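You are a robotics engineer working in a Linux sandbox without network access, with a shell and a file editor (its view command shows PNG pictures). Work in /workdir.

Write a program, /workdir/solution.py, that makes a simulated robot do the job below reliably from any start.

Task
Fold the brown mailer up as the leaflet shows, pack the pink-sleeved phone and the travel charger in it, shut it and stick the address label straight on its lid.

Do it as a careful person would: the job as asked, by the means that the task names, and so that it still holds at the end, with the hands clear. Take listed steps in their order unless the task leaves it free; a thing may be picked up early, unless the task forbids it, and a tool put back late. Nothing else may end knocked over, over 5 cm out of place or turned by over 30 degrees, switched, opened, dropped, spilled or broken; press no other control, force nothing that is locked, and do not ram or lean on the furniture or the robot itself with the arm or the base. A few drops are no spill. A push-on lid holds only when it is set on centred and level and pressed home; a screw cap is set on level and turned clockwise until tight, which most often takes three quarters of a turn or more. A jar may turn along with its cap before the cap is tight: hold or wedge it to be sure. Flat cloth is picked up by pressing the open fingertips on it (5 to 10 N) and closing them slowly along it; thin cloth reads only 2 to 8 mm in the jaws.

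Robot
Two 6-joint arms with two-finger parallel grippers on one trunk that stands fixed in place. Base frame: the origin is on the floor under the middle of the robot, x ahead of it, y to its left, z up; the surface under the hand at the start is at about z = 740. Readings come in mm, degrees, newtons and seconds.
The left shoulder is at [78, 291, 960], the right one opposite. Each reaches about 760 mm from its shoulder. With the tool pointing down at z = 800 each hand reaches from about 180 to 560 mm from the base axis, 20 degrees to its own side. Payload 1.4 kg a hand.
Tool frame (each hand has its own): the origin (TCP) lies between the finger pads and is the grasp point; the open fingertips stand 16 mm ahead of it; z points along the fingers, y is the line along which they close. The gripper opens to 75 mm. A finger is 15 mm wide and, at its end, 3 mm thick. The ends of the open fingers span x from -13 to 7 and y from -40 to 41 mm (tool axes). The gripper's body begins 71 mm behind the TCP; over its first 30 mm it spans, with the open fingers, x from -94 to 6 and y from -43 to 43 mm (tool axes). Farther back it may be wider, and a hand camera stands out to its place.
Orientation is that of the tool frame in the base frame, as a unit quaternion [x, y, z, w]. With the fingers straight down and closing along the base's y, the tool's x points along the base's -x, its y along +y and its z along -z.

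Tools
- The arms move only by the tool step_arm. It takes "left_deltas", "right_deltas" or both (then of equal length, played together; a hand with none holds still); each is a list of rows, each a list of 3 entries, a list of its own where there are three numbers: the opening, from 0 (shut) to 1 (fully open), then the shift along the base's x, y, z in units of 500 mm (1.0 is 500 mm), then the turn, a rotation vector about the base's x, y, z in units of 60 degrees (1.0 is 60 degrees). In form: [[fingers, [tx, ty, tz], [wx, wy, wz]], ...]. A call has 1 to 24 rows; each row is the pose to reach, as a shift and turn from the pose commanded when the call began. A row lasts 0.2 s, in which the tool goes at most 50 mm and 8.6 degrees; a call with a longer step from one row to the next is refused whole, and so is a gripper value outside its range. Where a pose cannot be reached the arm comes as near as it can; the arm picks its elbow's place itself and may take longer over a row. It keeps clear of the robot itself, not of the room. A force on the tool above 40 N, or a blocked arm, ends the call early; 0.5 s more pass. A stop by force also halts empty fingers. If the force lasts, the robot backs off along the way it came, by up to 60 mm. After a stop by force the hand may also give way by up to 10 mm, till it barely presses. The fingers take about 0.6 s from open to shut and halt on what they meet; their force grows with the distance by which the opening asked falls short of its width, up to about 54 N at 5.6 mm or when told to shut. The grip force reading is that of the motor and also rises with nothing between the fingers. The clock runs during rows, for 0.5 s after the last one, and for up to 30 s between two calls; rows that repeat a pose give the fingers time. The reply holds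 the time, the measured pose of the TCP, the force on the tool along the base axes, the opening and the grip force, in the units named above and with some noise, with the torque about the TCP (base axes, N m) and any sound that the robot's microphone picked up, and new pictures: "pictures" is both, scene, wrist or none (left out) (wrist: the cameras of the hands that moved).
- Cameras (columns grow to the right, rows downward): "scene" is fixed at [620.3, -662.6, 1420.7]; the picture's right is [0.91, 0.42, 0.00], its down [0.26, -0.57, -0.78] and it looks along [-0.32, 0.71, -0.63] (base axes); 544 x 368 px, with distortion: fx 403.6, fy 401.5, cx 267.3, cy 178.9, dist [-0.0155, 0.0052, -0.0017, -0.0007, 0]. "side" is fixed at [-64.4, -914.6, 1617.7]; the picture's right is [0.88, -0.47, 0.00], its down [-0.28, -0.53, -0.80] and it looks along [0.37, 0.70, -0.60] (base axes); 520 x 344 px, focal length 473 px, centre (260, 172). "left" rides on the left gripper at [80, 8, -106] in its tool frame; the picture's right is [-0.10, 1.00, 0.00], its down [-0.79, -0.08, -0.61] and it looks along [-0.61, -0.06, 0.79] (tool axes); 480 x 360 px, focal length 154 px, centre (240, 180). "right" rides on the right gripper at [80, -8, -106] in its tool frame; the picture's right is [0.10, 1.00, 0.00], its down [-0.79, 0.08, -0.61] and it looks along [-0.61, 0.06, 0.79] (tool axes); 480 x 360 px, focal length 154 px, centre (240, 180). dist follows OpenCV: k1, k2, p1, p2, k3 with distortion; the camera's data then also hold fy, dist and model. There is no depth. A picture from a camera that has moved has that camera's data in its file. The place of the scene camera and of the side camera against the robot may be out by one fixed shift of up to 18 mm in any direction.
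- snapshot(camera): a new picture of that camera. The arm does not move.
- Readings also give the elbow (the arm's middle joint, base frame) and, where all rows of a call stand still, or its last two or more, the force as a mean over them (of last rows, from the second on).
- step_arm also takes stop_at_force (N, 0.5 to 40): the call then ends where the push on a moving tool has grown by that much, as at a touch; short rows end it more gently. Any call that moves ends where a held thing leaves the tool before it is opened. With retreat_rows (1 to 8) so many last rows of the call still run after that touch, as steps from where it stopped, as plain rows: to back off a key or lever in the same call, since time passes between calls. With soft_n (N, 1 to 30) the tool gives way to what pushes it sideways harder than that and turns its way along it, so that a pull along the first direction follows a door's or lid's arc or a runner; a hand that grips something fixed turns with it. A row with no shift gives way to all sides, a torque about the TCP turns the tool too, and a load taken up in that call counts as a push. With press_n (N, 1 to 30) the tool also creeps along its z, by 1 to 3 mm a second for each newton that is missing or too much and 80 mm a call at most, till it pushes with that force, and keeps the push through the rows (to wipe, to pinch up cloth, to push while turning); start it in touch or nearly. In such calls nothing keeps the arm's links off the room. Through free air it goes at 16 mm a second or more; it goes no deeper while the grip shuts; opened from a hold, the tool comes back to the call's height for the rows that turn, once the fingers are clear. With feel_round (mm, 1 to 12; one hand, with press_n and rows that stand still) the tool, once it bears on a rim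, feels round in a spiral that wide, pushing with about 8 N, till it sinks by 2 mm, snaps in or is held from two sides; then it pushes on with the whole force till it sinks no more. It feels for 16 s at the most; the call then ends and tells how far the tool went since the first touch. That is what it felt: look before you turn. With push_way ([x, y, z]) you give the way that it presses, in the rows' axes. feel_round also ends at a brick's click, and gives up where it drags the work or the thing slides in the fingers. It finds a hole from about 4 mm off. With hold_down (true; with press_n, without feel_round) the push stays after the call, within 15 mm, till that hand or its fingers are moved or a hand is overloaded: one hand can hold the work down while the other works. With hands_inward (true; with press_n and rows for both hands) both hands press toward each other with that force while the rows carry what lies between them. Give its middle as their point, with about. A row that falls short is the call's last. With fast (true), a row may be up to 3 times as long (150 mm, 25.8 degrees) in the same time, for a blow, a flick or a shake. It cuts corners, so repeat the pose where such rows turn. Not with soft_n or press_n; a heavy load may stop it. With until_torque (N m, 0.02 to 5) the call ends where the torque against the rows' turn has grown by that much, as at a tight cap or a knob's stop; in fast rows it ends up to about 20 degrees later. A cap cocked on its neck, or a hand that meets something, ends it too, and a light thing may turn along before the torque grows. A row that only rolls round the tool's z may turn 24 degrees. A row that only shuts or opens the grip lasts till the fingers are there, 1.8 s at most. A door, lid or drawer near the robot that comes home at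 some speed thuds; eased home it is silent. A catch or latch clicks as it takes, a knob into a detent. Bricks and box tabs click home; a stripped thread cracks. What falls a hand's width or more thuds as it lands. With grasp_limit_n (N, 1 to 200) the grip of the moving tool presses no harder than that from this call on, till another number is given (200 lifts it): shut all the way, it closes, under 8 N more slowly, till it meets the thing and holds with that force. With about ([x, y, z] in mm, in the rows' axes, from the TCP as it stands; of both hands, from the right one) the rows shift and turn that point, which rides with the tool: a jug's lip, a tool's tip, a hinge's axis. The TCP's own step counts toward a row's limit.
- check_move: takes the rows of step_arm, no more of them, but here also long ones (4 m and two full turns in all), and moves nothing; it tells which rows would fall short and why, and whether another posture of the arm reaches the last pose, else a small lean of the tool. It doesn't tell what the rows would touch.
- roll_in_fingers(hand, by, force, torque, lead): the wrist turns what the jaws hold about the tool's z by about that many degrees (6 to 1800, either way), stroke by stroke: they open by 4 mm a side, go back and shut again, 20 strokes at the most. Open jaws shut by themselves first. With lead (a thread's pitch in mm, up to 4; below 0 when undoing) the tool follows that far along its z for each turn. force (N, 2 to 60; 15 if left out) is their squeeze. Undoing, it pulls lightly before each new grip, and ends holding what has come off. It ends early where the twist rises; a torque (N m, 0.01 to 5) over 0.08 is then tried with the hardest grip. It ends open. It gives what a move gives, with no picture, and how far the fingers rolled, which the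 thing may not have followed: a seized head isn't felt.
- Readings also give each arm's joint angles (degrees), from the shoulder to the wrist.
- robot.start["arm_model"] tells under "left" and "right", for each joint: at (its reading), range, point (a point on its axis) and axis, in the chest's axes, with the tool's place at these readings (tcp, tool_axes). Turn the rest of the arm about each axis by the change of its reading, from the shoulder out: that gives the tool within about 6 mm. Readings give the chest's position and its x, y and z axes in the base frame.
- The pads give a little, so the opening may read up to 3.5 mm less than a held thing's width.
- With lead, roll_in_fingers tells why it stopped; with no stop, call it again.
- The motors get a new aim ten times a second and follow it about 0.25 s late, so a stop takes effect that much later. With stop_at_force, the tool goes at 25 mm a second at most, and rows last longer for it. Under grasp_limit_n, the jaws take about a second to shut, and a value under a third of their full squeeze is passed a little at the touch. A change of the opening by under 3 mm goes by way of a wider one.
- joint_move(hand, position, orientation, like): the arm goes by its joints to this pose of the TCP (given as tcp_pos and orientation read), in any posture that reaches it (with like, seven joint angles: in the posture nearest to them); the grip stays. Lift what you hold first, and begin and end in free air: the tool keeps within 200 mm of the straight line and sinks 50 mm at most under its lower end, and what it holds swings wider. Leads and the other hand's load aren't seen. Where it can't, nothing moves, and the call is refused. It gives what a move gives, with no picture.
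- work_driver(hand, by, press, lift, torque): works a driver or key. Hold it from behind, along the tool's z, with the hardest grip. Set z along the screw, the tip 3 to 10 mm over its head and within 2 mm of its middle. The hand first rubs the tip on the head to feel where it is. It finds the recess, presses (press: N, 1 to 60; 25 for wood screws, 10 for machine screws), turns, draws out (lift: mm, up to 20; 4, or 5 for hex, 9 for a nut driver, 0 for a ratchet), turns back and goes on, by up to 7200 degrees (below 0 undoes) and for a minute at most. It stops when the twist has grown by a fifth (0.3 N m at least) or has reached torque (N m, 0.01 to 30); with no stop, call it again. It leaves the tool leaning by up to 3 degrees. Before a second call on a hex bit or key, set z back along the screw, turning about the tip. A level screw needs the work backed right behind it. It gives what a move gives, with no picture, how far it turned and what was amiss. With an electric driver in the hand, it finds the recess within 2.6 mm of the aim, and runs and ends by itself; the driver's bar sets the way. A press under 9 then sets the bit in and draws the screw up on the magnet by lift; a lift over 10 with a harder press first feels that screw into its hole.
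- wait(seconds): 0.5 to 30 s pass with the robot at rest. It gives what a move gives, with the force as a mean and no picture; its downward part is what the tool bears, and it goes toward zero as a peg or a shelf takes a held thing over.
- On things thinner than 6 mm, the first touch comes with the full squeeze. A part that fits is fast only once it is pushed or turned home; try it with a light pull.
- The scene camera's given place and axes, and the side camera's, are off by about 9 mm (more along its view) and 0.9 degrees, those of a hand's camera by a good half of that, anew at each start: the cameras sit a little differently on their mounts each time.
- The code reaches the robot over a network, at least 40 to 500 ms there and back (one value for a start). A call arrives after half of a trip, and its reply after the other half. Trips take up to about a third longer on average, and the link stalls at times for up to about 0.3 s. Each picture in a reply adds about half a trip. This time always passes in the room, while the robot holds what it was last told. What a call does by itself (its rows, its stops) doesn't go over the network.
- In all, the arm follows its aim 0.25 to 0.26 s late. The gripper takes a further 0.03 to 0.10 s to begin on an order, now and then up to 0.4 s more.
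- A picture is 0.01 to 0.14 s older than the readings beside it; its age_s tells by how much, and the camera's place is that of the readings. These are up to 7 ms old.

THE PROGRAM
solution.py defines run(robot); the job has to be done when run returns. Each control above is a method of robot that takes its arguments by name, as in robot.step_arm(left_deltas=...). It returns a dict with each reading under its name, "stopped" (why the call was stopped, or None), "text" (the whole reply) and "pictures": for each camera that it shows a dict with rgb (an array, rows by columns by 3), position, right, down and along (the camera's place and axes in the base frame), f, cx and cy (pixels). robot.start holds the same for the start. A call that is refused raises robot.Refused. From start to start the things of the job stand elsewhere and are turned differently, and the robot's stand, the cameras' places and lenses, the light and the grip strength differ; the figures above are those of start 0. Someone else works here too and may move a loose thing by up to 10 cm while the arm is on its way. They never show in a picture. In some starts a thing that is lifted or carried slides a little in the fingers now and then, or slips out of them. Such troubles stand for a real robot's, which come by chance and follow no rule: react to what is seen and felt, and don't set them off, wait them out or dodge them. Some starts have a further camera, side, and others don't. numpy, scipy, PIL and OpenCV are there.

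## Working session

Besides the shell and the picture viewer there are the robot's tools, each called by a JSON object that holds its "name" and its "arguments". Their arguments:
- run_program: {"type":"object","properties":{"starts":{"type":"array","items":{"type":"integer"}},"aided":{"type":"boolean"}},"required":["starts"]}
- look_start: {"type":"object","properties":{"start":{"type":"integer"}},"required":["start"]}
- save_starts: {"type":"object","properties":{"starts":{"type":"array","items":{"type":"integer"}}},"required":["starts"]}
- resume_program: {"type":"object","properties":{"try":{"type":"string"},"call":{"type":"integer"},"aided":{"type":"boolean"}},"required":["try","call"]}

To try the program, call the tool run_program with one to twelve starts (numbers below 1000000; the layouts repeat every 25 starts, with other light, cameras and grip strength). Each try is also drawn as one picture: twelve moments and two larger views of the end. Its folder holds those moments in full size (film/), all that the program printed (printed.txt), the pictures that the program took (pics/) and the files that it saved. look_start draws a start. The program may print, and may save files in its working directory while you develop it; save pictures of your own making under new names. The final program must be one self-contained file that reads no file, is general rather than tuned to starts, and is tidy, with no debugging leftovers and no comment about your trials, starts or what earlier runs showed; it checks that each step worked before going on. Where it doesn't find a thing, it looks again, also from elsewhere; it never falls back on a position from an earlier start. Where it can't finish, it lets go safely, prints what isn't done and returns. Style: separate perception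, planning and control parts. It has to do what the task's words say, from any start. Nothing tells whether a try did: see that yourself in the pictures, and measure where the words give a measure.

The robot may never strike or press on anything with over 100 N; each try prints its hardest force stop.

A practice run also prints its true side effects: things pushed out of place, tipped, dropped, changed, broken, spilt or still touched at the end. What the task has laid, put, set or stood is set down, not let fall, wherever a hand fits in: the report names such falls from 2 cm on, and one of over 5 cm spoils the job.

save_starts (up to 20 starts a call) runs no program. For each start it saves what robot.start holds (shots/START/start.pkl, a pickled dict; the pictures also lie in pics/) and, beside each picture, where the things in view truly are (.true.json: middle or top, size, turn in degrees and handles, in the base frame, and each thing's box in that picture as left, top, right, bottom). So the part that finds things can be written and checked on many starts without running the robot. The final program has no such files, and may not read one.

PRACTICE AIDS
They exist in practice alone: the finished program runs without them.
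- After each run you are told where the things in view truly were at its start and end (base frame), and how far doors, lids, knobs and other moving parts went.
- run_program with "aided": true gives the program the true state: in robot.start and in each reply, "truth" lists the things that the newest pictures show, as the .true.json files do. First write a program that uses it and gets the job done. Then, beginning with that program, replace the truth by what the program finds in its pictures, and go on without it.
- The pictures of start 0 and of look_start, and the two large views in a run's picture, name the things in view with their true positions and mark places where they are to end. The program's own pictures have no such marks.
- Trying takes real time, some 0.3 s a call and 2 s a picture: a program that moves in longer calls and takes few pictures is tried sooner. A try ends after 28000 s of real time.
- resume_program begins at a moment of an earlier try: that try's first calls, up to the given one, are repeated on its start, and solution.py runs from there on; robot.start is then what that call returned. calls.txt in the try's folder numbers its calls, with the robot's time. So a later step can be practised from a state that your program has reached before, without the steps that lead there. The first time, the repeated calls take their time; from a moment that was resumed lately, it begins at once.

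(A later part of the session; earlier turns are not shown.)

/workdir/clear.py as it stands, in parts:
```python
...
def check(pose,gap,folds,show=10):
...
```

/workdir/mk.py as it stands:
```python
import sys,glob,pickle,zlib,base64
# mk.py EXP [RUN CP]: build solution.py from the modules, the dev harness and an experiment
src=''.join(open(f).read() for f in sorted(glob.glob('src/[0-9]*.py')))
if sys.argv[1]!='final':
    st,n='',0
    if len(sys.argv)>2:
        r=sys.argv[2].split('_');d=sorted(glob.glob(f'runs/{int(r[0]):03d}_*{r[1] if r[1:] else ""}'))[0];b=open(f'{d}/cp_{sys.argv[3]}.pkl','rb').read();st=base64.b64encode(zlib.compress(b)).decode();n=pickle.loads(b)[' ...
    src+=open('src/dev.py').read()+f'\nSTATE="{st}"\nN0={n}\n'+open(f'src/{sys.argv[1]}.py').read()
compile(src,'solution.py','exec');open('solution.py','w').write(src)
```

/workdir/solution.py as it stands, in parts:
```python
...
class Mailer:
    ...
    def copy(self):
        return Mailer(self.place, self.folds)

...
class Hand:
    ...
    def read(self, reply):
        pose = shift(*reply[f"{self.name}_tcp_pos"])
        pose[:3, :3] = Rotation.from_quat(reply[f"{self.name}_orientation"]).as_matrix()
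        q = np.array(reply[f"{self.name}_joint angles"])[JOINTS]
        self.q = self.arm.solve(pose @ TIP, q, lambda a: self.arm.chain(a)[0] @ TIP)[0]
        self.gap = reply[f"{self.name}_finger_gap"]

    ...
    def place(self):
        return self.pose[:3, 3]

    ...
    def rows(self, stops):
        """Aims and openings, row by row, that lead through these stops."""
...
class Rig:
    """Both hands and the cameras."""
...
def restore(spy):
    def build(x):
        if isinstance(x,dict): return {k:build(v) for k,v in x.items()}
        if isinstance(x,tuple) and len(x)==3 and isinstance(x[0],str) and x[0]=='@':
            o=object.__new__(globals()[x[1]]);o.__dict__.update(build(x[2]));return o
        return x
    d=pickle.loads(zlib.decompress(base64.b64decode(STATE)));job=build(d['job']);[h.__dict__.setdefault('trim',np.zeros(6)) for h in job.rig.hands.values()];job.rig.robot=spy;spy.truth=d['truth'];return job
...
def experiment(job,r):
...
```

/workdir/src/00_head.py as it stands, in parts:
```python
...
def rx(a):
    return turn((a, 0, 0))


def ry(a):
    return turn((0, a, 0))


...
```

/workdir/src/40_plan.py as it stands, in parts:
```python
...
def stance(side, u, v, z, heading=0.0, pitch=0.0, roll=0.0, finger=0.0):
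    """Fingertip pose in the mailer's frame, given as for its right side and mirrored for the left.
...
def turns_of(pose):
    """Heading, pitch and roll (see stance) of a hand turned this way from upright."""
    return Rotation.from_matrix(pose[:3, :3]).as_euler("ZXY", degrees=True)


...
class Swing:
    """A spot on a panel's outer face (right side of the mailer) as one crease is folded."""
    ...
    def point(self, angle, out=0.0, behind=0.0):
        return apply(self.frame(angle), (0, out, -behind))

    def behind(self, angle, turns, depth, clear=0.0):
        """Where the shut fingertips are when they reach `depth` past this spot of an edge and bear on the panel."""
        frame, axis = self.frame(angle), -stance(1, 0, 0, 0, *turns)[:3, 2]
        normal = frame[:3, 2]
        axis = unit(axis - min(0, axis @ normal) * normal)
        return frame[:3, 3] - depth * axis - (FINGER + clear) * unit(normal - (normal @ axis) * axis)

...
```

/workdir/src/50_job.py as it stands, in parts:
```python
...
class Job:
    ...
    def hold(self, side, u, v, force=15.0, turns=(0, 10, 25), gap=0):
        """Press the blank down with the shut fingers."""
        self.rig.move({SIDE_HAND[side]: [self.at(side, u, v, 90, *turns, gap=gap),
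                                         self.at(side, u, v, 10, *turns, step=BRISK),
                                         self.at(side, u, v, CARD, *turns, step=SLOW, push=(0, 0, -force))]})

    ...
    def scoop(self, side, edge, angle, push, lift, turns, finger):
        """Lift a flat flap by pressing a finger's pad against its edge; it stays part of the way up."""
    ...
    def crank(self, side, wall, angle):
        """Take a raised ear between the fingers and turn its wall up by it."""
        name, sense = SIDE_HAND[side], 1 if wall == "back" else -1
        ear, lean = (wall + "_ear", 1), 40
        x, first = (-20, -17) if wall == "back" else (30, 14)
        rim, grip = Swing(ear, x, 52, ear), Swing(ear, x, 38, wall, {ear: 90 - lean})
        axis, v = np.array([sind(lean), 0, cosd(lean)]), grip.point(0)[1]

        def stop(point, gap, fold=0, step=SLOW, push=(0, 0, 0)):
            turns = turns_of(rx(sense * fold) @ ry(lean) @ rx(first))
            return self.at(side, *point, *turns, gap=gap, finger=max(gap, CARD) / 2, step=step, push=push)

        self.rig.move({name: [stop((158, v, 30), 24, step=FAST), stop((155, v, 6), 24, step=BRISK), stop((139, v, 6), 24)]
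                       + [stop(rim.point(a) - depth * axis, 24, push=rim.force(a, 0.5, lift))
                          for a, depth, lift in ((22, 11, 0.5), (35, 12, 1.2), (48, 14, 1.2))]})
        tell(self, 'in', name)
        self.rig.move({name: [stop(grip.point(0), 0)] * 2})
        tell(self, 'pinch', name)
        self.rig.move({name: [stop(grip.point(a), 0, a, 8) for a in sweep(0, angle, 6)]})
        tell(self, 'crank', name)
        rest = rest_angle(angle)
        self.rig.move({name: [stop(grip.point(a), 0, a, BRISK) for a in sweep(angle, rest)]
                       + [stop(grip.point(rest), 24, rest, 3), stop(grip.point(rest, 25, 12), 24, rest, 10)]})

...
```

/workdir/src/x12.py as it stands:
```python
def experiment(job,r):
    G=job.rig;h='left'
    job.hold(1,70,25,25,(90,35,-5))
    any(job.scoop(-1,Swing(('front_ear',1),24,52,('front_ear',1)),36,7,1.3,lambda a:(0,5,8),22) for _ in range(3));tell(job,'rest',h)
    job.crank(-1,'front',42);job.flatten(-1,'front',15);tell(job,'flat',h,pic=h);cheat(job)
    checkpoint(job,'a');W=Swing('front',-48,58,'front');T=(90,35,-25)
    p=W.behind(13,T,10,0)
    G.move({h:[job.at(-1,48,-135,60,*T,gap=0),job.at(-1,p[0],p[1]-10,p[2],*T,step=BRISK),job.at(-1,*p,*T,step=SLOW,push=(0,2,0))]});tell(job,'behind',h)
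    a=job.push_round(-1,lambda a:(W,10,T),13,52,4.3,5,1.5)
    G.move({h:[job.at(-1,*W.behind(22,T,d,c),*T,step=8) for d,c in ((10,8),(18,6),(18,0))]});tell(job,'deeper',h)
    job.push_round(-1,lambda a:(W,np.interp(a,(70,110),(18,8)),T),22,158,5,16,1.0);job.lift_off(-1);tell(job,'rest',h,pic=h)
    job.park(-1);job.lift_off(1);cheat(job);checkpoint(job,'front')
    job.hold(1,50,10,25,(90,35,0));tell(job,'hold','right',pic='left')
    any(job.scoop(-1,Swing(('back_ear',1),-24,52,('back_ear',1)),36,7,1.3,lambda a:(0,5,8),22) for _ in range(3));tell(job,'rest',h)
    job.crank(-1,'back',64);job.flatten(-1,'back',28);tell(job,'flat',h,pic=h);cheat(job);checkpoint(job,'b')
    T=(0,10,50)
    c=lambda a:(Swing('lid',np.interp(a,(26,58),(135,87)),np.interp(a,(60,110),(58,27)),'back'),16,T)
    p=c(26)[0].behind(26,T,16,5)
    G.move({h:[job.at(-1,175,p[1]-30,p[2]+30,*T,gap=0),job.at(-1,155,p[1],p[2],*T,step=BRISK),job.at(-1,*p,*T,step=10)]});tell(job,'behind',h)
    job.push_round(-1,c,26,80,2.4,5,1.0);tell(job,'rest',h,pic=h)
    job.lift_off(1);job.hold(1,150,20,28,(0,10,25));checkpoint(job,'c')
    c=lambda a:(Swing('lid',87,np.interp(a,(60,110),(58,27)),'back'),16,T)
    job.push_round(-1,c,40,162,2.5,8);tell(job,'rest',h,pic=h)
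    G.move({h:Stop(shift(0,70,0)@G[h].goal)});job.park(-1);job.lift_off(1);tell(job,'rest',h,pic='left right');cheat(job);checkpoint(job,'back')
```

{"name": "resume_program", "arguments": {"try": "014_start2", "call": 33, "aided": true}}

```text
start 2: the program ran to its end; ended at 180 s after 50 calls; force stops 0; side effects: post box is still touched; picture: runs/043_start2/film.png
truly, at the start (base frame, mm): brown mailer middle [395.0, -31.0, 741.0], turned -90.0 degrees; pink-sleeved phone middle [289.0, 353.0, 748.0], turned 93.0 degrees; brown mailer inside top [399.0, -31.0, 743.0], turned -90.0 degrees; travel charger middle [466.0, 368.0, 749.0], turned -29.0 degrees; address label middle [326.0, -352.0, 815.0], turned -87.0 degrees; brown mailer front wall middle [310.0, -31.0, 741.0], turned to 0.0 degrees (shut 90.0, open 0.0); brown mailer right front ear middle [311.0, -151.0, 741.0], turned to -0.0 degrees (shut 90.0, open 0.0); brown mailer right outer wall middle [396.0, -159.0, 741.0], turned to -0.0 degrees (shut 90.0, open 0.0); brown mailer right wall top middle [396.0, -191.0, 741.0], turned to 0.0 degrees (shut 90.0, open 0.0); brown mailer left front ear middle [311.0, 88.0, 741.0], turned to -0.0 degrees (shut 90.0, open 0.0); brown mailer right inner wall middle [396.0, -223.0, 741.0], turned to 0.0 degrees (shut 90.0, open 0.0); brown mailer back wall middle [481.0, -31.0, 741.0], turned to -0.0 degrees (shut 90.0, open 0.0); brown mailer left inner wall middle [395.0, 161.0, 741.0], turned to 0.0 degrees (shut 90.0, open 0.0); brown mailer right back ear middle [480.0, -151.0, 741.0], turned to 0.0 degrees (shut 90.0, open 0.0); brown mailer left wall top middle [395.0, 129.0, 741.0], turned to 0.0 degrees (shut 90.0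, open 0.0); brown mailer left outer wall middle [395.0, 96.0, 741.0], turned to -0.0 degrees (shut 90.0, open 0.0)
truly, at the end (base frame, mm): brown mailer middle [400.0, -29.0, 741.0], turned -92.0 degrees; pink-sleeved phone middle [289.0, 353.0, 748.0], turned 93.0 degrees; brown mailer inside top [404.0, -29.0, 743.0], turned -92.0 degrees; travel charger middle [466.0, 368.0, 749.0], turned -29.0 degrees; address label middle [326.0, -352.0, 815.0], turned -87.0 degrees; brown mailer left back ear middle [489.0, 87.0, 747.0], turned to 11.8 degrees (shut 90.0, open 0.0); brown mailer right outer wall middle [395.0, -157.0, 742.0], turned to 0.3 degrees (shut 90.0, open 0.0); brown mailer left outer wall middle [405.0, 98.0, 741.0], turned to 0.0 degrees (shut 90.0, open 0.0); brown mailer left wall top middle [406.0, 131.0, 742.0], turned to 0.9 degrees (shut 90.0, open 0.0); brown mailer front wall middle [341.0, -27.0, 770.0], turned to 84.4 degrees (shut 90.0, open 0.0); brown mailer right front ear middle [330.0, -146.0, 768.0], turned to -14.3 degrees (shut 90.0, open 0.0); brown mailer left inner wall middle [407.0, 162.0, 742.0], turned to 0.0 degrees (shut 90.0, open 0.0); brown mailer right back ear middle [479.0, -152.0, 742.0], turned to 0.9 degrees (shut 90.0, open 0.0); brown mailer back wall middle [486.0, -33.0, 741.0], turned to 0.0 degrees (shut 90.0, open 0.0); brown mailer right wall top middle [394.0, -189.0, 742.0], turned to -0.0 degrees (shut 90.0, open 0.0); brown mailer left lid wing middle [574.0, 72.0, 742.0], turned to -0.0 degrees (shut 90.0, open 0.0)
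truly, parts that move: brown mailer front wall turns from 90 (shut) to 0 (open) degrees: 0 at the start, 0 to 148.7 on the way, 84.4 at the end; brown mailer right front ear turns from 90 (shut) to 0 (open) degrees: -0 at the start, -34.2 to -0 on the way, -14.3 at the end; brown mailer right outer wall turns from 90 (shut) to 0 (open) degrees: -0 at the start, -0 to 1 on the way, 0.3 at the end; brown mailer right wall top turns from 90 (shut) to 0 (open) degrees: 0 at the start, 0 to 0 on the way, -0 at the end; brown mailer left front ear turns from 90 (shut) to 0 (open) degrees: -0 at the start, -35.5 to 50.1 on the way, -5.9 at the end; brown mailer right inner wall turns from 90 (shut) to 0 (open) degrees: 0 at the start, 0 to 0 on the way, -0 at the end; brown mailer back wall turns from 90 (shut) to 0 (open) degrees: -0 at the start, -0 to 0.1 on the way, 0 at the end; brown mailer left inner wall turns from 90 (shut) to 0 (open) degrees: 0 at the start, 0 to 0 on the way, 0 at the end
 396,-31,741 -90 t0 fw=45
round 64/59 ff 4.9 lag -4 l[-40.6 -79.2 35.4] e[-1.9 4.3 0.4] F[0.1 3.1 2.4] g0 | fw=67
round 78/82 ff 4.3 lag 2 l[-44.7 -69.1 40.2] e[-4.9 -0.8 -5.5] F[-0.8 2.4 3.7] g0 | 399,-29,741 -92 t0 fw=74
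round 91/96 ff 4.7 lag 3 l[-46. -60. 45.3] e[-4.8 -3.2 -5.3] F[-0.2 4.2 0.8] g0 | 400,-29,741 -92 t0 fw=84
round 108/109 ff 5.3 lag -1 l[-46. -45.6 47.2] e[-3.6 -0.8 -5.2] F[-0.7 3.5 0.8] g0 | fw=100
round 118/120 ff 5.4 lag 1 l[-45.4 -37.4 46.9] e[-3.6 -2.6 -3.2] F[0.8 5.5 -3.6] g0 | 400,-29,742 -92 t0 fw=109 low=-2
round 131/130 ff 5.7 lag -2 l[-44.8 -27. 42.1] e[-3.7 -1.1 -4.3] F[-0.3 3.6 -1.7] g0 | fw=122 lfe=2 low=-0
round 143/143 ff 5.5 lag -1 l[-43.9 -17.6 35.8] e[-3.7 -2.8 -4. ] F[0.1 3.3 -3.7] g0 | 400,-29,741 -92 t0 fw=135 lfe=-0
round 148/155 ff 5.5 lag 5 l[-43.9 -14.1 32.6] e[-3.8 -8.8 1.2] F[ 2.8 7. -11.2] g0 | fw=141 rfe=-11 lfe=-12
round 152/158 ff 6.5 lag 3 l[-43.3 -11.3 29.5] e[-3.1 -8.1 0.5] F[ 2.9 7.1 -12.1] g0 | fw=146 rfe=-25 lfe=-26
round 154/158 ff 7.5 lag 2 l[-43. -10.1 28.5] e[-2.8 -6.9 -0.5] F[ 1.8 6. -10.7] g0 | fw=148 rfe=-30 lfe=-32
round 155/158 ff 8.2 lag 1 l[-42.8 -9.7 27.9] e[-2.6 -6.5 -1.1] F[ 1.9 6.2 -11. ] g0 | rfe=-34 lfe=-36
rest l[-39.1 -73.7 131.4] e[0.4 0.7 1.1] F[0.4 0.4 -0.7] g0 | fw=84 rfe=-14 lfe=-6
CP front 71
hold r[52.6 3.5 2. ] e[2.6 -6.5 -1. ] F[-0.3 0.2 -25.9] g0 | fw=84 rfe=-14 lfe=-6
edge l[-124. 78.3 4.5] e[0.5 -1.9 2. ] F[7.2 0.6 -3.3] g44 | 
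lifted l[-117.3 78.5 29.9] e[-1.4 -1.8 -3.3] F[6.7 0. -1.6] g44 | lbe=30
rest l[-138.7 78.3 20.1] e[-0.8 -2. -1.1] F[0. 0.2 0.2] g44 | lbe=12
39, v, 6), 24)]
    ~~~~~~~~~~~~~^^^^^^^^^^^^^^^^^^^^^^^^^^^^^^^^^^^^^^^^^^^^^^^^^^^^^^^^^^^^^^^^^^^^^^^^^^^^^^^^^^^^^^^^^^^^^^^^^^^^^
                   + [stop(rim.point(a) - depth * axis, 24, push=rim.force(a, 0.5, lift))
                   ^^^^^^^^^^^^^^^^^^^^^^^^^^^^^^^^^^^^^^^^^^^^^^^^^^^^^^^^^^^^^^^^^^^^^^
                      for a, depth, lift in ((22, 11, 0.5), (35, 12, 1.2), (48, 14, 1.2))]})
                      ^^^^^^^^^^^^^^^^^^^^^^^^^^^^^^^^^^^^^^^^^^^^^^^^^^^^^^^^^^^^^^^^^^^^^^
  File "solution.py", line 605, in move
    plans = {name: self[name].rows([s] if isinstance(s, Stop) else s) for name, s in paths.items()}
                   ~~~~~~~~~~~~~~~^^^^^^^^^^^^^^^^^^^^^^^^^^^^^^^^^^^
  File "solution.py", line 572, in rows
    raise Trouble(f"the {self.name} hand cannot reach {np.round(stop.pose[:3, 3])}")
<run_path>.Trouble: the left hand cannot reach [482. 117. 778.]

calls 83 real 102
```

```bash
cd /workdir && cat > dry.py <<'E'
# dry.py: kinematic dry run of solution.py's experiment (no robot); prints joint margins
import sys,numpy as np
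G={'__name__':'sol'};exec(open('/workdir/solution.py').read(),G)
globals().update(G)
class Fake:
    truth={};n=0;log=[{}];tag='';all=False
    def angles(s): return ''
    def snapshot(s,**k): pass
    def wait(s,**k): pass
    def box(s): return job.mailer.place.copy()
def dmove(self,paths,**o):
    for name,s in paths.items():
        H=self[name];rows,end=H.rows([s] if isinstance(s,Stop) else s)
        A=np.array([a for a,_ in rows]);m=np.minimum(A-H.arm.limits[0],H.arm.limits[1]-A).min(0)
        step=np.abs(np.diff(np.vstack([H.aim,A]),axis=0)).max()
        if m.min()<4 or step>20 or '-v' in sys.argv: print('   ',name,len(rows),'q',A[-1],'margin',m.min().round(1),m.argmin(),'step',step.round())
        H.goal,H.push,H.plan,H.lead=end;H.q=H.plan.copy();H.aim,H.opening=rows[-1];H.gap=H.opening
Rig.move=dmove;Rig.settle=lambda *a,**k:None
G['checkpoint']=lambda *a:None
if '-t' not in sys.argv: G['tell']=lambda job,tag,*a,**k:None
job=restore(Fake())
if __name__=='__main__':
    try: experiment(job,job.rig.robot);print('dry ok')
    except Trouble as e:
        import traceback;print([f'{f.name}:{f.lineno}' for f in traceback.extract_tb(e.__traceback__)],e,[H.plan for H in job.rig.hands.values()])
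E
python3 dry.py -v | tail -8; python3 - <<'E'
import sys;sys.path.insert(0,'/workdir')
from dry import *
print(job.rig['left'].arm.limits,job.rig['right'].arm.limits);print(job.rig['left'].arm.points,job.rig['left'].arm.axes,job.rig['left'].arm.zero)
E
```

```text
[[-148.  -88.    2.  -88.    2. -118.]
 [ 173.  118.  175.   88.  178.  118.]] [[-148.  -88.    2.  -88.    2. -118.]
 [ 173.  118.  175.   88.  178.  118.]]
[[  60.   299.9  919.1]
 [  77.9  291.   960. ]
 [ 110.3  274.8 1221.5]
 [ 335.9  162.4 1232. ]
 [ 371.4  144.7 1158.1]
 [ 336.1  162.1 1122.7]] [[ 0.   0.  -1. ]
 [ 0.4  0.9  0. ]
 [ 0.4  0.9  0. ]
 [ 0.4  0.9  0. ]
 [ 0.9 -0.4  0. ]
 [-0.   0.   1. ]] [26.5  7.9 93.5 78.5 89.7 26.5]
```

```bash
cd /workdir && sed -i "s/^import sys,numpy as np/import sys,numpy as np\nsys.modules['sol']=type(sys)('sol')/; s/G={'__name__':'sol'};exec(open('\/workdir\/solution.py').read(),G)/G=sys.modules['sol'].__dict__;exec(compile(open('\/workdir\/solution.py').read(),'solution.py','exec'),G)/; s/^globals().update(G)/globals().update({k:v for k,v in G.items() if not k.startswith('__')})/" dry.py && python3 dry.py -v | tail -12
```

```text
    left 6 q [16.  45.8 86.3 24.4 45.5 21.2] margin 43.5 4 step 3.0
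    left 6 q [17.3 40.8 98.2 17.5 46.3 22.5] margin 43.6 4 step 2.0
    left 4 q [ 18.2  38.9 106.5  10.8  47.4  23.6] margin 44.5 4 step 3.0
    left 2 q [ 18.8  37.5 111.1   6.9  48.1  24.3] margin 45.8 4 step 2.0
    left 2 q [ 19.4  37.  115.2   2.6  48.9  25. ] margin 46.5 4 step 2.0
    left 2 q [ 20.   38.1 118.7  -2.1  49.7  25.7] margin 47.3 4 step 2.0
    left 2 q [ 20.5  39.3 121.3  -6.9  50.5  26.4] margin 48.1 4 step 2.0
    left 14 q [15.3 46.2 85.9 22.1 46.5 20.5] margin 44.5 4 step 4.0
    left 2 q [ 6.6 44.5 86.5 31.3 43.4  8.5] margin 41.4 4 step 6.0
    left 6 q [ 17.4  16.1 102.6  55.5  83.6   6.5] margin 32.5 3 step 7.0
    right 14 q [  5.9  26.5 104.7  35.7  65.3   7.4] margin 52.3 3 step 3.0
dry ok
```

```bash
cd /workdir && cat > /tmp/a.py <<'E'
import sys;sys.path.insert(0,'/workdir');sys.argv.append('-v')
from dry import *
job.mailer.place[:]=400,-29,-92
job.scoop(-1,Swing(('back_ear',1),-24,52,('back_ear',1)),36,7,1.3,lambda a:(0,5,8),22)
print('crank')
try: job.crank(-1,'back',64)
except Exception as e: print(e)
job.mailer.place[:]=395,-31,-90
job.crank(-1,'back',64)
E
python3 /tmp/a.py; grep -n "" runs/043_start2/printed.txt | tail -22 | cut -c1-150
```

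```text
    left 8 q [22.3 59.1 66.5 47.6 87.  19.4] margin 32.8 3 step 12.0
    left 7 q [22.3 60.7 67.4 46.4 87.5 19.3] margin 40.6 3 step 0.0
    left 12 q [25.4 60.7 64.5 42.9 79.7 22.2] margin 41.7 3 step 1.0
    left 26 q [26.2 58.2 61.2 49.1 81.1 22.9] margin 38.9 3 step 1.0
    left 8 q [21.3 56.6 66.7 49.  86.4 18.1] margin 38.1 3 step 4.0
crank
the left hand cannot reach [482. 117. 778.]
    left 20 q [14.3 88.  13.5 88.  48.9  2.9] margin 0.0 3 step 17.0
    left 4 q [12.8 89.6 14.8 88.  51.1  0.9] margin 0.0 3 step 1.0
    left 12 q [ 21.   29.9 136.8 -38.2  69.8   1.9] margin 0.0 3 step 33.0
    left 16 q [ 13.7  38.3 101.   21.7  57.5   1.4] margin 38.2 2 step 8.0
23:round 154/158 ff 7.5 lag 2 l[-43. -10.1 28.5] e[-2.8 -6.9 -0.5] F[ 1.8 6. -10.7] g0 | fw=148 rfe=-30 lfe=-32
24:round 155/158 ff 8.2 lag 1 l[-42.8 -9.7 27.9] e[-2.6 -6.5 -1.1] F[ 1.9 6.2 -11. ] g0 | rfe=-34 lfe=-36
25:rest l[-39.1 -73.7 131.4] e[0.4 0.7 1.1] F[0.4 0.4 -0.7] g0 | fw=84 rfe=-14 lfe=-6
26:CP front 71
27:hold r[52.6 3.5 2. ] e[2.6 -6.5 -1. ] F[-0.3 0.2 -25.9] g0 | fw=84 rfe=-14 lfe=-6
28:edge l[-124. 78.3 4.5] e[0.5 -1.9 2. ] F[7.2 0.6 -3.3] g44 | 
29:lifted l[-117.3 78.5 29.9] e[-1.4 -1.8 -3.3] F[6.7 0. -1.6] g44 | lbe=30
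30:rest l[-138.7 78.3 20.1] e[-0.8 -2. -1.1] F[0. 0.2 0.2] g44 | lbe=12
31:39, v, 6), 24)]
32:    ~~~~~~~~~~~~~^^^^^^^^^^^^^^^^^^^^^^^^^^^^^^^^^^^^^^^^^^^^^^^^^^^^^^^^^^^^^^^^^^^^^^^^^^^^^^^^^^^^^^^^^^^^^^^^^^^^^
33:                   + [stop(rim.point(a) - depth * axis, 24, push=rim.force(a, 0.5, lift))
34:                   ^^^^^^^^^^^^^^^^^^^^^^^^^^^^^^^^^^^^^^^^^^^^^^^^^^^^^^^^^^^^^^^^^^^^^^
35:                      for a, depth, lift in ((22, 11, 0.5), (35, 12, 1.2), (48, 14, 1.2))]})
36:                      ^^^^^^^^^^^^^^^^^^^^^^^^^^^^^^^^^^^^^^^^^^^^^^^^^^^^^^^^^^^^^^^^^^^^^^
37:  File "solution.py", line 605, in move
38:    plans = {name: self[name].rows([s] if isinstance(s, Stop) else s) for name, s in paths.items()}
39:                   ~~~~~~~~~~~~~~~^^^^^^^^^^^^^^^^^^^^^^^^^^^^^^^^^^^
40:  File "solution.py", line 572, in rows
41:    raise Trouble(f"the {self.name} hand cannot reach {np.round(stop.pose[:3, 3])}")
42:<run_path>.Trouble: the left hand cannot reach [482. 117. 778.]
43:
44:calls 83 real 102
```

```bash
cd /workdir && cat > /tmp/a.py <<'E'
exec(open('clear.py').read())
wall='back';ear=(wall+'_ear',1);G=Swing(ear,-20,38,wall,{ear:50})
for first in (-17,-8,0):
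  for a in (0,50,64):
    T=turns_of(rx(a)@ry(40)@rx(first));print(first,a,T,G.point(a),check(stance(1,*G.point(a),*T),3,{wall:a,ear:50,'front':84,('front_ear',1):-8},30))
E
python3 /tmp/a.py
```

```text
-17 0 [ 11.1 -12.9  41.3] [120.4  76.5  29.6] f+1/back_ear+1:0 tip+1/back_ear+1:0 f-1/back_ear+1:1 tip-1/back_ear+1:1 tip-1/outer+1:29
-17 50 [13.4 36.1 30.7] [120.4  47.8  34.9] f+1/back_ear+1:0 tip+1/back_ear+1:0 f-1/back_ear+1:1 tip-1/back_ear+1:2 tip-1/outer+1:28
-17 64 [16.8 49.6 25.8] [120.4  40.   31.8] f+1/back_ear+1:0 tip+1/back_ear+1:0 f-1/back_ear+1:1 tip-1/back_ear+1:1 tip-1/outer+1:25 tip+1/outer+1:26 cam/table:28 f-1/outer+1:30
-8 0 [ 5.2 -6.1 40.3] [120.4  76.5  29.6] f+1/back_ear+1:0 tip+1/back_ear+1:0 f-1/back_ear+1:1 tip-1/back_ear+1:1 tip-1/outer+1:28
-8 50 [ 7.1 43.6 34.8] [120.4  47.8  34.9] f+1/back_ear+1:0 tip+1/back_ear+1:0 f-1/back_ear+1:1 tip-1/back_ear+1:1 tip-1/outer+1:27 tip+1/outer+1:30
-8 64 [ 9.6 57.5 31.6] [120.4  40.   31.8] f+1/back_ear+1:0 tip+1/back_ear+1:0 f-1/back_ear+1:1 tip-1/back_ear+1:1 cam/table:5 tip-1/outer+1:24 cam/inner+1:25 tip+1/outer+1:26 f-1/outer+1:28
0 0 [-0.  0. 40.] [120.4  76.5  29.6] f+1/back_ear+1:0 tip+1/back_ear+1:0 f-1/back_ear+1:1 tip-1/back_ear+1:1 tip-1/outer+1:28
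0 50 [-0. 50. 40.] [120.4  47.8  34.9] f+1/back_ear+1:0 tip+1/back_ear+1:0 tip-1/back_ear+1:1 f-1/back_ear+1:2 cam/table:18 tip-1/outer+1:27 tip+1/outer+1:29
0 64 [-0. 64. 40.] [120.4  40.   31.8] cam/table:-16 f+1/back_ear+1:0 tip+1/back_ear+1:0 tip-1/back_ear+1:1 f-1/back_ear+1:2 cam/inner+1:17 tip-1/outer+1:24 tip+1/outer+1:26 f-1/outer+1:27 f+1/outer+1:29 body/front_ear+1:29
```

```bash
cd /workdir && sed -i 's/x, first = (-20, -17)/x, first = (-20, -8)/' src/50_job.py && python3 - <<'E'
s=open('src/x12.py').read().split('\n')
i=[k for k,l in enumerate(s) if "job.hold(1,50,10" in l][0]
t='\n'.join(s[:2]+s[i:]).replace("'back',64","'back',56").replace("'back',28","'back',24").replace("(26,58)","(20,58)").replace("c(26)[0].behind(26","c(20)[0].behind(20").replace("c,26,80","c,20,80").replace("c,40,162,2.5,8","c,40,158,2.5,10")
open('src/x14.py','w').write(t)
E
python3 mk.py x14 43 front && python3 dry.py
```

```text
resume 043_start2 71
dry ok
```

{"name": "resume_program", "arguments": {"try": "043_start2", "call": 71, "aided": true}}

```text
start 2: the program ran to its end; ended at 252 s after 40 calls; force stops 0; side effects: none; picture: runs/044_start2/film.png
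truly, at the start (base frame, mm): brown mailer middle [395.0, -31.0, 741.0], turned -90.0 degrees; pink-sleeved phone middle [289.0, 353.0, 748.0], turned 93.0 degrees; brown mailer inside top [399.0, -31.0, 743.0], turned -90.0 degrees; travel charger middle [466.0, 368.0, 749.0], turned -29.0 degrees; address label middle [326.0, -352.0, 815.0], turned -87.0 degrees; brown mailer front wall middle [310.0, -31.0, 741.0], turned to 0.0 degrees (shut 90.0, open 0.0); brown mailer right front ear middle [311.0, -151.0, 741.0], turned to -0.0 degrees (shut 90.0, open 0.0); brown mailer right outer wall middle [396.0, -159.0, 741.0], turned to -0.0 degrees (shut 90.0, open 0.0); brown mailer right wall top middle [396.0, -191.0, 741.0], turned to 0.0 degrees (shut 90.0, open 0.0); brown mailer left front ear middle [311.0, 88.0, 741.0], turned to -0.0 degrees (shut 90.0, open 0.0); brown mailer right inner wall middle [396.0, -223.0, 741.0], turned to 0.0 degrees (shut 90.0, open 0.0); brown mailer back wall middle [481.0, -31.0, 741.0], turned to -0.0 degrees (shut 90.0, open 0.0); brown mailer left inner wall middle [395.0, 161.0, 741.0], turned to 0.0 degrees (shut 90.0, open 0.0); brown mailer right back ear middle [480.0, -151.0, 741.0], turned to 0.0 degrees (shut 90.0, open 0.0); brown mailer left wall top middle [395.0, 129.0, 741.0], turned to 0.0 degrees (shut 90.0, open 0.0); brown mailer left outer wall middle [395.0, 96.0, 741.0], turned to -0.0 degrees (shut 90.0, open 0.0)
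truly, at the end (base frame, mm): brown mailer middle [400.0, -30.0, 758.0], turned -91.0 degrees; pink-sleeved phone middle [289.0, 353.0, 748.0], turned 93.0 degrees; brown mailer inside top [404.0, -30.0, 758.0], turned -91.0 degrees; travel charger middle [466.0, 368.0, 749.0], turned -29.0 degrees; address label middle [326.0, -352.0, 815.0], turned -87.0 degrees; brown mailer right wall top middle [397.0, -190.0, 758.0], turned to 1.3 degrees (shut 90.0, open 0.0); brown mailer right front ear middle [341.0, -148.0, 803.0], turned to -17.9 degrees (shut 90.0, open 0.0); brown mailer right inner wall middle [396.0, -222.0, 759.0], turned to -0.0 degrees (shut 90.0, open 0.0); brown mailer right outer wall middle [397.0, -158.0, 758.0], turned to -0.0 degrees (shut 90.0, open 0.0); brown mailer right back ear middle [479.0, -152.0, 743.0], turned to 0.9 degrees (shut 90.0, open 0.0); brown mailer left front ear middle [350.0, 90.0, 802.0], turned to -10.0 degrees (shut 90.0, open 0.0); brown mailer left inner wall middle [404.0, 161.0, 758.0], turned to 0.0 degrees (shut 90.0, open 0.0); brown mailer left wall top middle [403.0, 130.0, 758.0], turned to 0.9 degrees (shut 90.0, open 0.0); brown mailer left outer wall middle [403.0, 97.0, 758.0], turned to 0.0 degrees (shut 90.0, open 0.0); brown mailer front wall middle [352.0, -29.0, 802.0], turned to 85.0 degrees (shut 90.0, open 0.0); label feeder middle [369.0, -350.0, 777.0], turned -87.0 degrees
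truly, parts that move: brown mailer front wall turns from 90 (shut) to 0 (open) degrees: 0 at the start, 0 to 150.2 on the way, 85 at the end; brown mailer right front ear turns from 90 (shut) to 0 (open) degrees: -0 at the start, -40.5 to -0 on the way, -17.9 at the end; brown mailer right outer wall turns from 90 (shut) to 0 (open) degrees: -0 at the start, -0.2 to 0.9 on the way, -0 at the end; brown mailer right wall top turns from 90 (shut) to 0 (open) degrees: 0 at the start, 0 to 1.6 on the way, 1.3 at the end; brown mailer left front ear turns from 90 (shut) to 0 (open) degrees: -0 at the start, -41 to 50.2 on the way, -10 at the end; brown mailer right inner wall turns from 90 (shut) to 0 (open) degrees: 0 at the start, 0 to 0 on the way, -0 at the end; brown mailer back wall turns from 90 (shut) to 0 (open) degrees: -0 at the start, -0 to 56.4 on the way, 18.4 at the end; brown mailer left inner wall turns from 90 (shut) to 0 (open) degrees: 0 at the start, 0 to 0 on the way, 0 at the end
hold r[51.4 2.4 1.7] e[1.4 -7.6 -1.3] F[ 0.1 0.2 -25.1] g0 | 398,-30,741 -91 t0 fw=85 rfe=-18 lfe=-10
edge l[-124.7 76.8 4.6] e[-0.2 -3.5 2. ] F[7.2 0.6 -3.4] g44 | 
lifted l[-118.1 76.7 30.1] e[-2.2 -3.5 -3.1] F[6.7 0.3 -2.1] g44 | lbe=30
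rest l[-137.8 79.3 19.6] e[0.1 -1. -1.6] F[-0.2 -0.3 0.9] g44 | lbe=11
in l[-112. 76.6 37.7] e[0.5 0.1 1.6] F[1.4 0.4 0.1] g24 | lbe=46
pinch l[-118.8 75.8 30.2] e[0.4 -0.7 -0.4] F[-0.1 0.1 0.1] g2 | lbe=50
crank l[-117.3 39.7 34.6] e[1.9 -3.9 0.2] F[0.9 1.9 -1.5] g2 | bw=56 lbe=48
flat l[-126.7 44.7 59.3] e[0.5 -1. -0.9] F[0. 0.3 0.3] g0 | fw=85 rfe=-18 lfe=-10 bw=16 lbe=10
CP b 89
behind l[-127.1 170.4 22.3] e[1.3 -0.7 -1.1] F[-0.1 0.5 0.2] g0 | 
round 31/38 ff 2.4 lag 16 l[-123.8 157.3 53.9] e[-21.7 3.9 -5.7] F[6.1 -0.7 -0.4] g0 | bw=25 llw=19
round 48/49 ff 2.8 lag 0 l[-93.1 135.5 73.8] e[-5.2 -3.4 -2.6] F[2.9 -1.4 1.1] g0 | bw=30 llw=74
round 72/66 ff 2.9 lag -12 l[-72.9 96.3 90.2] e[ 3. -12.8 -2.5] F[0.5 -0.8 1.7] g0 | bw=21 llw=62
round 90/80 ff 2.5 lag -17 l[-71.5 64.6 89.2] e[ 4. -17.1 -3.9] F[-0. 0.2 0.5] g0 | llw=50
rest l[-101. 152.7 60.1] e[1.2 -0.8 0.6] F[-0.3 -0.1 -0.3] g0 | fw=85 rfe=-18 bw=18 lbe=10 llw=38
CP c 99
round 61/58 ff 2.5 lag -5 l[-73.4 118.8 88.1] e[2.8 -5.9 0.2] F[-0.5 -0.2 0.9] g0 | 397,-30,742 -91 t0 
round 87/79 ff 2.3 lag -14 l[-72.7 69.4 91.5] e[ 2.8 -14.2 -1.8] F[-0.4 -0.4 0.5] g0 | rwt=2
round 116/105 ff 1.9 lag -15 l[-73.9 27.5 72.5] e[ 0.8 -14.1 -5.7] F[-0.2 0. -0.1] g0 | 
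round 137/128 ff 1.5 lag -12 l[-75.2 3.7 58.3] e[-1.1 -10.6 -6.1] F[-0.3 -0.1 0.1] g0 | 398,-30,742 -91 t0 
round 155/149 ff 1.2 lag -9 l[-75. -13.2 39.8] e[-2. -6.2 -6.3] F[-0.4 -0.2 0.5] g0 | 
rest l[-75.6 92.7 93.1] e[-0. 0.2 -0.7] F[0.1 0.2 0.2] g0 | rfe=-18 bw=18 lbe=10 llw=38
rest l[-207.7 -39. 150.9] e[2.3 1. 0.9] F[-0.2 0.3 -0.6] g0 | 400,-30,758 -91 t17 fw=85 rfe=-18 lfe=-10
CP back 111
calls 111 real 87
```

```bash
cd /workdir && ls runs/034_start2; cut -c1-170 runs/034_start2/printed.txt | head -50; ls -la --time-style=full-iso src/x*.py runs/03[3-5]_start2/printed.txt | awk '{print $7,$9}' | sort | tail -12
```

```text
calls.txt
cp_back.pkl
cp_c.pkl
cp_front.pkl
film
film.png
log.pkl
pics
printed.txt
solution.py
behind l[-111.6  181.3    3.5] e[-31.3   2.3 -18.3] F[ 5.7 -0.3 -0.7] g0 | 396,-32,741 -90 t0 fw=14 lfe=26 bw=18 lbe=26 llw=-5
round 30 ff 2.2 felt 1.2 lag 1 l[-85.2 170.6  49.4] e[-8.3  2.7 -0.2] F[ 2.4 -1.1  0.8] g0 | 399,-33,741 -92 t0 fw=14 lfe=26 bw=20 lbe=26 llw=53
round 45 ff 2.2 felt 1.9 lag 3 l[-84.1 149.3  71.5] e[-7.6 -0.  -4.7] F[ 2.7 -1.7  0.9] g0 | 399,-33,741 -92 t0 fw=14 lfe=26 bw=36 lbe=26 llw=50 lid=3
round 60 ff 2.9 felt 2.6 lag 4 l[-85.6 125.3  90.5] e[-9.6  0.9 -6.4] F[ 3.2 -2.7  0.5] g0 | 399,-33,741 -92 t0 fw=14 lfe=26 bw=52 lbe=26 llw=43 lid=6
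round 75 ff 3.7 felt 3.1 lag -6 l[-80.2  87.1 103.8] e[-4.8 -7.8 -6.4] F[ 1.5 -2.8  1.5] g0 | 399,-33,741 -92 t0 fw=14 lfe=26 bw=77 lbe=26 llw=27 lid=6
round 90 ff 2.6 felt 2.5 lag -1 l[-81.5  61.8 108.3] e[-6.6 -1.1 -7.2] F[ 1.6 -2.5  0.4] g0 | 399,-33,741 -92 t0 fw=14 lfe=26 bw=90 lbe=26 llw=27 lid=6
round 105 ff 2.3 felt 5.5 lag 21 l[-81.4  53.8 112. ] e[-6.7 21.5 -0.9] F[ 1.1 -5.5 -0.8] g0 | 399,-33,741 -92 t0 fw=14 lfe=26 bw=96 lbe=26 llw=27 lid=4 tf=-3
rest l[-77.  149.2  77.4] e[-0.5 -0.2  1.2] F[ 0.  -0.2 -0. ] g0 | 399,-33,741 -92 t0 fw=14 lfe=26 bw=53 lbe=26 llw=27 lid=2 tf=-1
CP c 88
round 75 ff 2.8 felt 1.3 lag -10 l[-72.8  83.9 109.4] e[  2.6 -11.   -0.9] F[-0.3 -1.1  0.8] g0 | 398,-34,746 -92 t2 fw=14 rfe=1 row=2 rwt=1 lfe=26 bw=80 lbe=26 llw=26 li
round 105 ff 2.0 felt 1.8 lag 1 l[-74.9  33.7 111.5] e[-0.2  1.4 -1.4] F[ 0.1 -1.8 -0.1] g0 | 398,-34,744 -92 t1 fw=14 rfe=1 row=1 rwt=1 lfe=26 bw=80 low=-5 lbe=26 llw=26
round 120 ff 2.2 felt 1.9 lag -0 l[-73.8   4.1 103.2] e[ 0.4  0.1 -0.2] F[-0.3 -1.9 -0.6] g0 | 398,-34,744 -92 t2 fw=14 rfe=1 row=1 rwt=2 lfe=26 bw=80 low=-7 lbe=15 llw=2
round 135 ff 2.2 felt 2.0 lag -1 l[-74.1 -23.   86.8] e[-0.5 -1.7 -0.3] F[-0.1 -1.5 -1.4] g0 | 398,-34,743 -92 t1 fw=14 rfe=1 rwt=2 lfe=26 bw=80 rbe=-1 low=-3 lbe=4 llw=2
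round 150 ff 1.9 felt 3.6 lag 7 l[-72.4 -35.7  69.5] e[0.2 6.5 4.6] F[ 1.  -1.6 -3.2] g0 | 398,-34,741 -92 t0 fw=14 rfe=1 rwt=2 lfe=26 bw=80 rbe=-4 lbe=-3 llw=26 lid=16 t
round 160 ff 3.0 felt 3.0 lag -4 l[-73.2 -59.   44.7] e[-1.3 -5.8 -2.6] F[ 0.2 -0.6 -3. ] g0 | 398,-34,741 -92 t0 fw=14 rfe=1 rwt=2 lfe=21 bw=80 rbe=-9 lbe=-3 llw=23 lid=
round 170 ff 2.1 felt 3.3 lag 4 l[-70.  -63.   31.9] e[ 1.3 -1.6  4.1] F[ 0.5 -0.1 -3.4] g0 | 398,-34,741 -92 t0 fw=14 rfe=1 rwt=2 lfe=10 bw=80 rbe=-12 lbe=-3 llw=15 lid=
rest l[-75.7  84.3 113.2] e[-0.4 -0.1  0.3] F[ 0.2  0.  -0.3] g0 | 398,-34,742 -92 t0 fw=14 rfe=1 rwt=2 lfe=10 bw=83 rbe=-1 lbe=-3 llw=19 lid=21 tf=-1
rest l[-155.4   92.9  111. ] e[-2.  -1.6  1.4] F[ 0.9  0.5 -0.4] g0 | 398,-34,742 -92 t0 fw=14 rfe=1 rwt=2 lfe=10 bw=83 liw=1 rbe=-1 lwt=1 lbe=-3 llw=19 lid=21 tf=-1
CP back 101
hold r[66.5 12.7  1.8] e[ 1.5 -7.3 -1.2] F[ -0.3   0.4 -25.7] g0 | 405,17,742 -84 t0 fw=14 rfe=1 rwt=1 lfe=19 bw=80 liw=1 rbe=-1 lwt=1 lbe=-3 llw=19 lid=20 rlw=1 tf=-1
behind l[ -64.2 -105.1    8.5] e[2.3 6.4 4.5] F[ 1.   2.1 -1.6] g0 | 405,17,742 -84 t0 fw=14 rfe=1 rwt=1 lfe=19 bw=80 liw=1 rbe=-1 lwt=1 lbe=-3 llw=19 lid=20 rlw=1 tf=-1
round 25 ff 4.5 felt 0.2 lag -27 l[-47.5 -90.2  35.9] e[18.5 18.1 21.1] F[ 0.6  1.2 -0.3] g0 | 405,17,742 -84 t0 fw=16 rfe=1 rwt=1 lfe=19 bw=80 liw=1 rbe=-1 lwt=1 lbe=-3 
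round 40 ff 4.5 felt 0.1 lag -48 l[-41.7 -68.1  63.4] e[23.7 32.8 35.4] F[ 0.2  0.8 -0.5] g0 | 405,17,742 -84 t0 fw=16 rfe=1 rwt=1 lfe=19 bw=80 liw=1 rbe=-1 lwt=1 lbe=-3 
round 55 ff 3.1 felt -0.1 lag -31 l[-52.9 -67.5  60.5] e[12.  22.7 21.8] F[ 1.1  1.6 -2.5] g0 | 405,17,742 -84 t0 fw=16 rfe=1 rwt=1 lfe=19 bw=80 liw=1 rbe=-1 lwt=1 lbe=-3
round 70 ff 2.2 felt 0.4 lag -21 l[-57.2 -61.6  61.2] e[ 7.5 17.  15.1] F[ 0.9  1.2 -2.4] g0 | 405,17,742 -84 t0 fw=16 rfe=1 rwt=1 lfe=19 bw=80 liw=1 rbe=-1 lwt=1 lbe=-3 
round 85 ff 1.5 felt -0.2 lag -11 l[-61.9 -55.8  57.9] e[ 2.5 10.5  7.4] F[-0.2 -0.3  0.4] g0 | 405,17,742 -84 t0 fw=16 rfe=1 rwt=1 lfe=19 bw=80 liw=1 rbe=-1 lwt=1 lbe=-3
round 100 ff 1.1 felt 0.5 lag -5 l[-62.6 -47.8  55.5] e[1.2 5.4 3.7] F[ 0.2  0.5 -0.3] g0 | 405,17,742 -84 t0 fw=16 rfe=1 rwt=1 lfe=19 bw=80 liw=1 rbe=-1 lwt=1 lbe=-3 llw
round 115 ff 0.8 felt -0.9 lag -2 l[-61.9 -36.8  51.4] e[0.8 3.1 1.2] F[-0.6 -0.4  1.4] g0 | 405,17,742 -84 t0 fw=16 rfe=1 rwt=1 lfe=19 bw=80 liw=1 rbe=-1 lwt=1 lbe=-3 ll
round 130 ff 0.5 felt -0.9 lag -2 l[-61.9 -25.5  44.2] e[-0.6  1.1 -1.5] F[-0.3 -0.5  0.8] g0 | 405,17,742 -84 t0 fw=16 rfe=1 rwt=1 lfe=19 bw=80 liw=1 rbe=-1 lwt=1 lbe=-3
round 145 ff 0.4 felt 0.6 lag -1 l[-59.1 -13.3  36.9] e[ 1.   0.1 -1.5] F[ 0.3  0.4 -0.5] g0 | 405,17,742 -84 t0 fw=16 rfe=1 rwt=1 lfe=19 bw=80 liw=1 rbe=-1 lwt=1 lbe=-3 
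round 158 ff 0.3 felt 1.1 lag -1 l[-60.8  -3.4  27.7] e[-0.6 -0.6 -1.5] F[ 0.5  0.3 -1. ] g0 | 405,17,742 -84 t0 fw=16 rfe=1 rwt=1 lfe=19 bw=80 liw=1 rbe=-1 lwt=1 lbe=-3 
round 168 ff 0.2 felt 1.2 lag -0 l[-60.9   3.4  19.5] e[ 0.1 -0.  -0.4] F[ 0.6  0.6 -1.1] g0 | 406,17,742 -84 t0 fw=16 rfe=1 rwt=1 lfe=19 bw=80 liw=1 rbe=-1 lwt=1 lbe=-3 
rest l[-66.2 -75.1 139.7] e[-0.3  0.9  2.1] F[ 0.   0.1 -0.3] g0 | 406,17,742 -84 t0 fw=16 rfe=1 rwt=1 lfe=19 bw=80 liw=1 rbe=-1 lwt=1 lbe=-3 llw=19 lid=20 rlw=1
CP front 119
calls 119 real 108
18:36:12.900879070 src/x6.py
18:40:10.808893212 src/x7.py
18:46:29.928401922 src/x8.py
18:50:01.448928322 src/x9.py
19:05:33.100194999 src/x11.py
19:10:26.403339604 src/x10.py
19:18:26.609029681 runs/033_start2/printed.txt
19:25:41.105055509 runs/034_start2/printed.txt
19:29:07.222632909 runs/035_start2/printed.txt
19:47:10.141132133 src/x13.py
19:51:31.251812895 src/x12.py
19:54:42.948677141 src/x14.py
```

```bash
cd /workdir && cat > /tmp/a.py <<'E'
exec(open('clear.py').read())
F={'front':84,('front_ear',1):-10}
for T in ((0,10,55),):
  S=Swing(('wing',1),-78,48,'back')
  for a in (16,40,70,100,128):
    p=S.behind(a,T,14);print(T,a,p,check(stance(1,*p,*T),0,{**F,'back':a},14))
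S=Swing('back',78,47,'back')
for T in ((0,0,55),(0,-10,55),(0,0,45)):
  for a,w in ((50,70),(70,80),(90,90),(120,120),(150,150)):
    p=S.behind(a,T,0);print(T,a,p,check(stance(1,*p,*T),0,{**F,'back':w},14))
E
python3 /tmp/a.py
```

```text
(0, 10, 55) 16 [125.8 190.2  26.6] f+1/wing+1:0 tip+1/wing+1:3 f-1/wing+1:4 tip-1/wing+1:7
(0, 10, 55) 40 [125.4 165.9  77.7] f+1/wing+1:0 tip+1/wing+1:2 f-1/wing+1:2 tip-1/wing+1:5
(0, 10, 55) 70 [124.5 109.7 120.2] f+1/wing+1:0 tip+1/wing+1:1 f-1/wing+1:1 tip-1/wing+1:2
(0, 10, 55) 100 [123.5  39.7 128.6] f+1/wing+1:0 f-1/wing+1:0 tip+1/wing+1:0 tip-1/wing+1:0
(0, 10, 55) 128 [123.1 -18.4 106.3] tip-1/wing+1:0 tip+1/wing+1:0 f-1/wing+1:2 f+1/wing+1:3
(0, 0, 55) 50 [79.3 91.2 34.7] body/wing+1:0 f+1/wing+1:0 f+1/back:10 f+1/back_ear+1:10 f-1/back_ear+1:10 f-1/back:12 f+1/lid:12 f-1/wing+1:12 tip+1/back:13
(0, 0, 55) 70 [78.7 77.8 44.2] body/wing+1:0 f+1/wing+1:0 f+1/back:6 f+1/lid:6 f-1/back:6 f+1/back_ear+1:6 f-1/back_ear+1:6 tip+1/back:7 tip-1/back:7 f-1/wing+1:7 tip+1/lid:9 f-1/lid:9 tip-1/back_ear+1:11 tip-1/lid:11 tip+1/wing+1:12 tip+1/back_ear+1:12
(0, 0, 55) 90 [78.  62.  48.5] body/wing+1:0 f+1/back:0 f+1/wing+1:0 f-1/back:0 f-1/back_ear+1:0 tip+1/back:0 tip-1/back:0 f+1/lid:0 f+1/back_ear+1:3 tip+1/lid:4 f-1/wing+1:4 f-1/lid:4 tip-1/lid:7 tip-1/back_ear+1:8 tip+1/wing+1:9 tip+1/back_ear+1:11 tip-1/wing+1:11
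(0, 0, 55) 120 [78.  37.8 45. ] tip-1/back:0 tip+1/back:1 f-1/back:2 f-1/back_ear+1:3 f+1/back:3 tip+1/lid:5 f+1/lid:5 f-1/lid:5 tip-1/lid:6 f+1/back_ear+1:6 f+1/wing+1:7 f-1/wing+1:8 tip-1/back_ear+1:8 tip+1/wing+1:9 tip-1/wing+1:10 tip+1/back_ear+1:11
(0, 0, 55) 150 [78.  18.5 29.8] tip-1/back:0 tip+1/back:2 f-1/back:4 f-1/back_ear+1:6 f+1/back:7 tip+1/lid:8 tip-1/lid:8 f-1/lid:8 f+1/lid:8 tip-1/back_ear+1:9 f+1/back_ear+1:10 f-1/wing+1:11 f+1/wing+1:11 tip-1/wing+1:11 tip+1/wing+1:11 tip+1/back_ear+1:12
(0, -10, 55) 50 [79.  91.2 34.5] body/wing+1:0 f+1/wing+1:3 f+1/back:13 f+1/back_ear+1:13 f-1/back_ear+1:13 f-1/back:14 f+1/lid:14
(0, -10, 55) 70 [78.3 77.8 44. ] body/wing+1:6 f+1/wing+1:6 f+1/back:8 f-1/back:8 f-1/back_ear+1:8 tip+1/back:8 tip-1/back:8 f+1/lid:8 f+1/back_ear+1:8 f-1/wing+1:10 tip+1/lid:10 f-1/lid:10 tip-1/back_ear+1:11 tip-1/lid:12 tip+1/wing+1:13 tip+1/back_ear+1:13
(0, -10, 55) 90 [78.  62.  48.5] tip-1/back:0 tip+1/back:0 f-1/back:0 f+1/back:1 f-1/back_ear+1:1 f+1/lid:2 f+1/wing+1:3 tip+1/lid:3 f+1/back_ear+1:3 f-1/lid:4 f-1/wing+1:4 tip-1/lid:6 body/wing+1:8 tip+1/wing+1:8 tip-1/back_ear+1:8 tip-1/wing+1:10 tip+1/back_ear+1:11
(0, -10, 55) 120 [78.  37.8 45. ] tip-1/back:0 tip+1/back:1 f-1/back:2 f-1/back_ear+1:4 f+1/back:5 tip+1/lid:6 f+1/lid:6 f-1/lid:6 tip-1/lid:6 f+1/back_ear+1:8 f+1/wing+1:8 tip-1/back_ear+1:9 f-1/wing+1:9 tip+1/wing+1:10 tip-1/wing+1:10 tip+1/back_ear+1:11
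(0, -10, 55) 150 [78.  18.5 29.8] tip-1/back:0 tip+1/back:3 f-1/back:5 f-1/back_ear+1:7 tip+1/lid:8 tip-1/lid:8 f+1/back:8 f-1/lid:8 tip-1/back_ear+1:9 f+1/lid:10 tip-1/wing+1:11 f-1/wing+1:11 f+1/back_ear+1:11 tip+1/wing+1:12 f+1/wing+1:12 tip+1/back_ear+1:13
(0, 0, 45) 50 [79.4 91.3 35.1] body/wing+1:0 f+1/wing+1:0 f-1/wing+1:4 f+1/back:10 f+1/lid:10 f-1/back:10 f+1/back_ear+1:10 f-1/back_ear+1:10 motor/wing+1:11 tip+1/back:13 f-1/lid:13
(0, 0, 45) 70 [78.7 77.9 44.4] body/wing+1:0 f+1/wing+1:0 f-1/wing+1:0 f+1/lid:5 f+1/back:6 f-1/back:6 f-1/back_ear+1:6 tip+1/back:7 f+1/back_ear+1:7 f-1/lid:7 tip-1/back:7 tip+1/lid:8 tip-1/lid:10 tip-1/back_ear+1:11 tip+1/wing+1:12 tip+1/back_ear+1:13 tip-1/wing+1:14
(0, 0, 45) 90 [78.  62.  48.5] body/wing+1:0 f+1/back:0 f+1/lid:0 f+1/wing+1:0 f-1/back:0 f-1/wing+1:0 tip+1/back:0 tip-1/back:0 f-1/back_ear+1:1 f-1/lid:2 tip+1/lid:3 f+1/back_ear+1:6 tip-1/lid:6 tip-1/back_ear+1:9 tip+1/wing+1:9 tip-1/wing+1:10 tip+1/back_ear+1:11
(0, 0, 45) 120 [78.  37.8 45. ] tip-1/back:0 tip+1/back:1 f-1/back:3 f+1/back:4 f-1/back_ear+1:5 tip+1/lid:5 f+1/lid:5 f-1/lid:5 tip-1/lid:6 f+1/wing+1:7 f-1/wing+1:7 f+1/back_ear+1:9 tip-1/back_ear+1:9 tip+1/wing+1:9 tip-1/wing+1:9 tip+1/back_ear+1:12
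(0, 0, 45) 150 [78.  18.5 29.8] tip-1/back:0 tip+1/back:2 f-1/back:6 tip+1/lid:8 tip-1/lid:8 f-1/lid:8 f+1/back:8 f-1/back_ear+1:8 f+1/lid:9 tip-1/back_ear+1:10 f-1/wing+1:11 tip-1/wing+1:11 f+1/wing+1:11 tip+1/wing+1:11 f+1/back_ear+1:13 tip+1/back_ear+1:13
```

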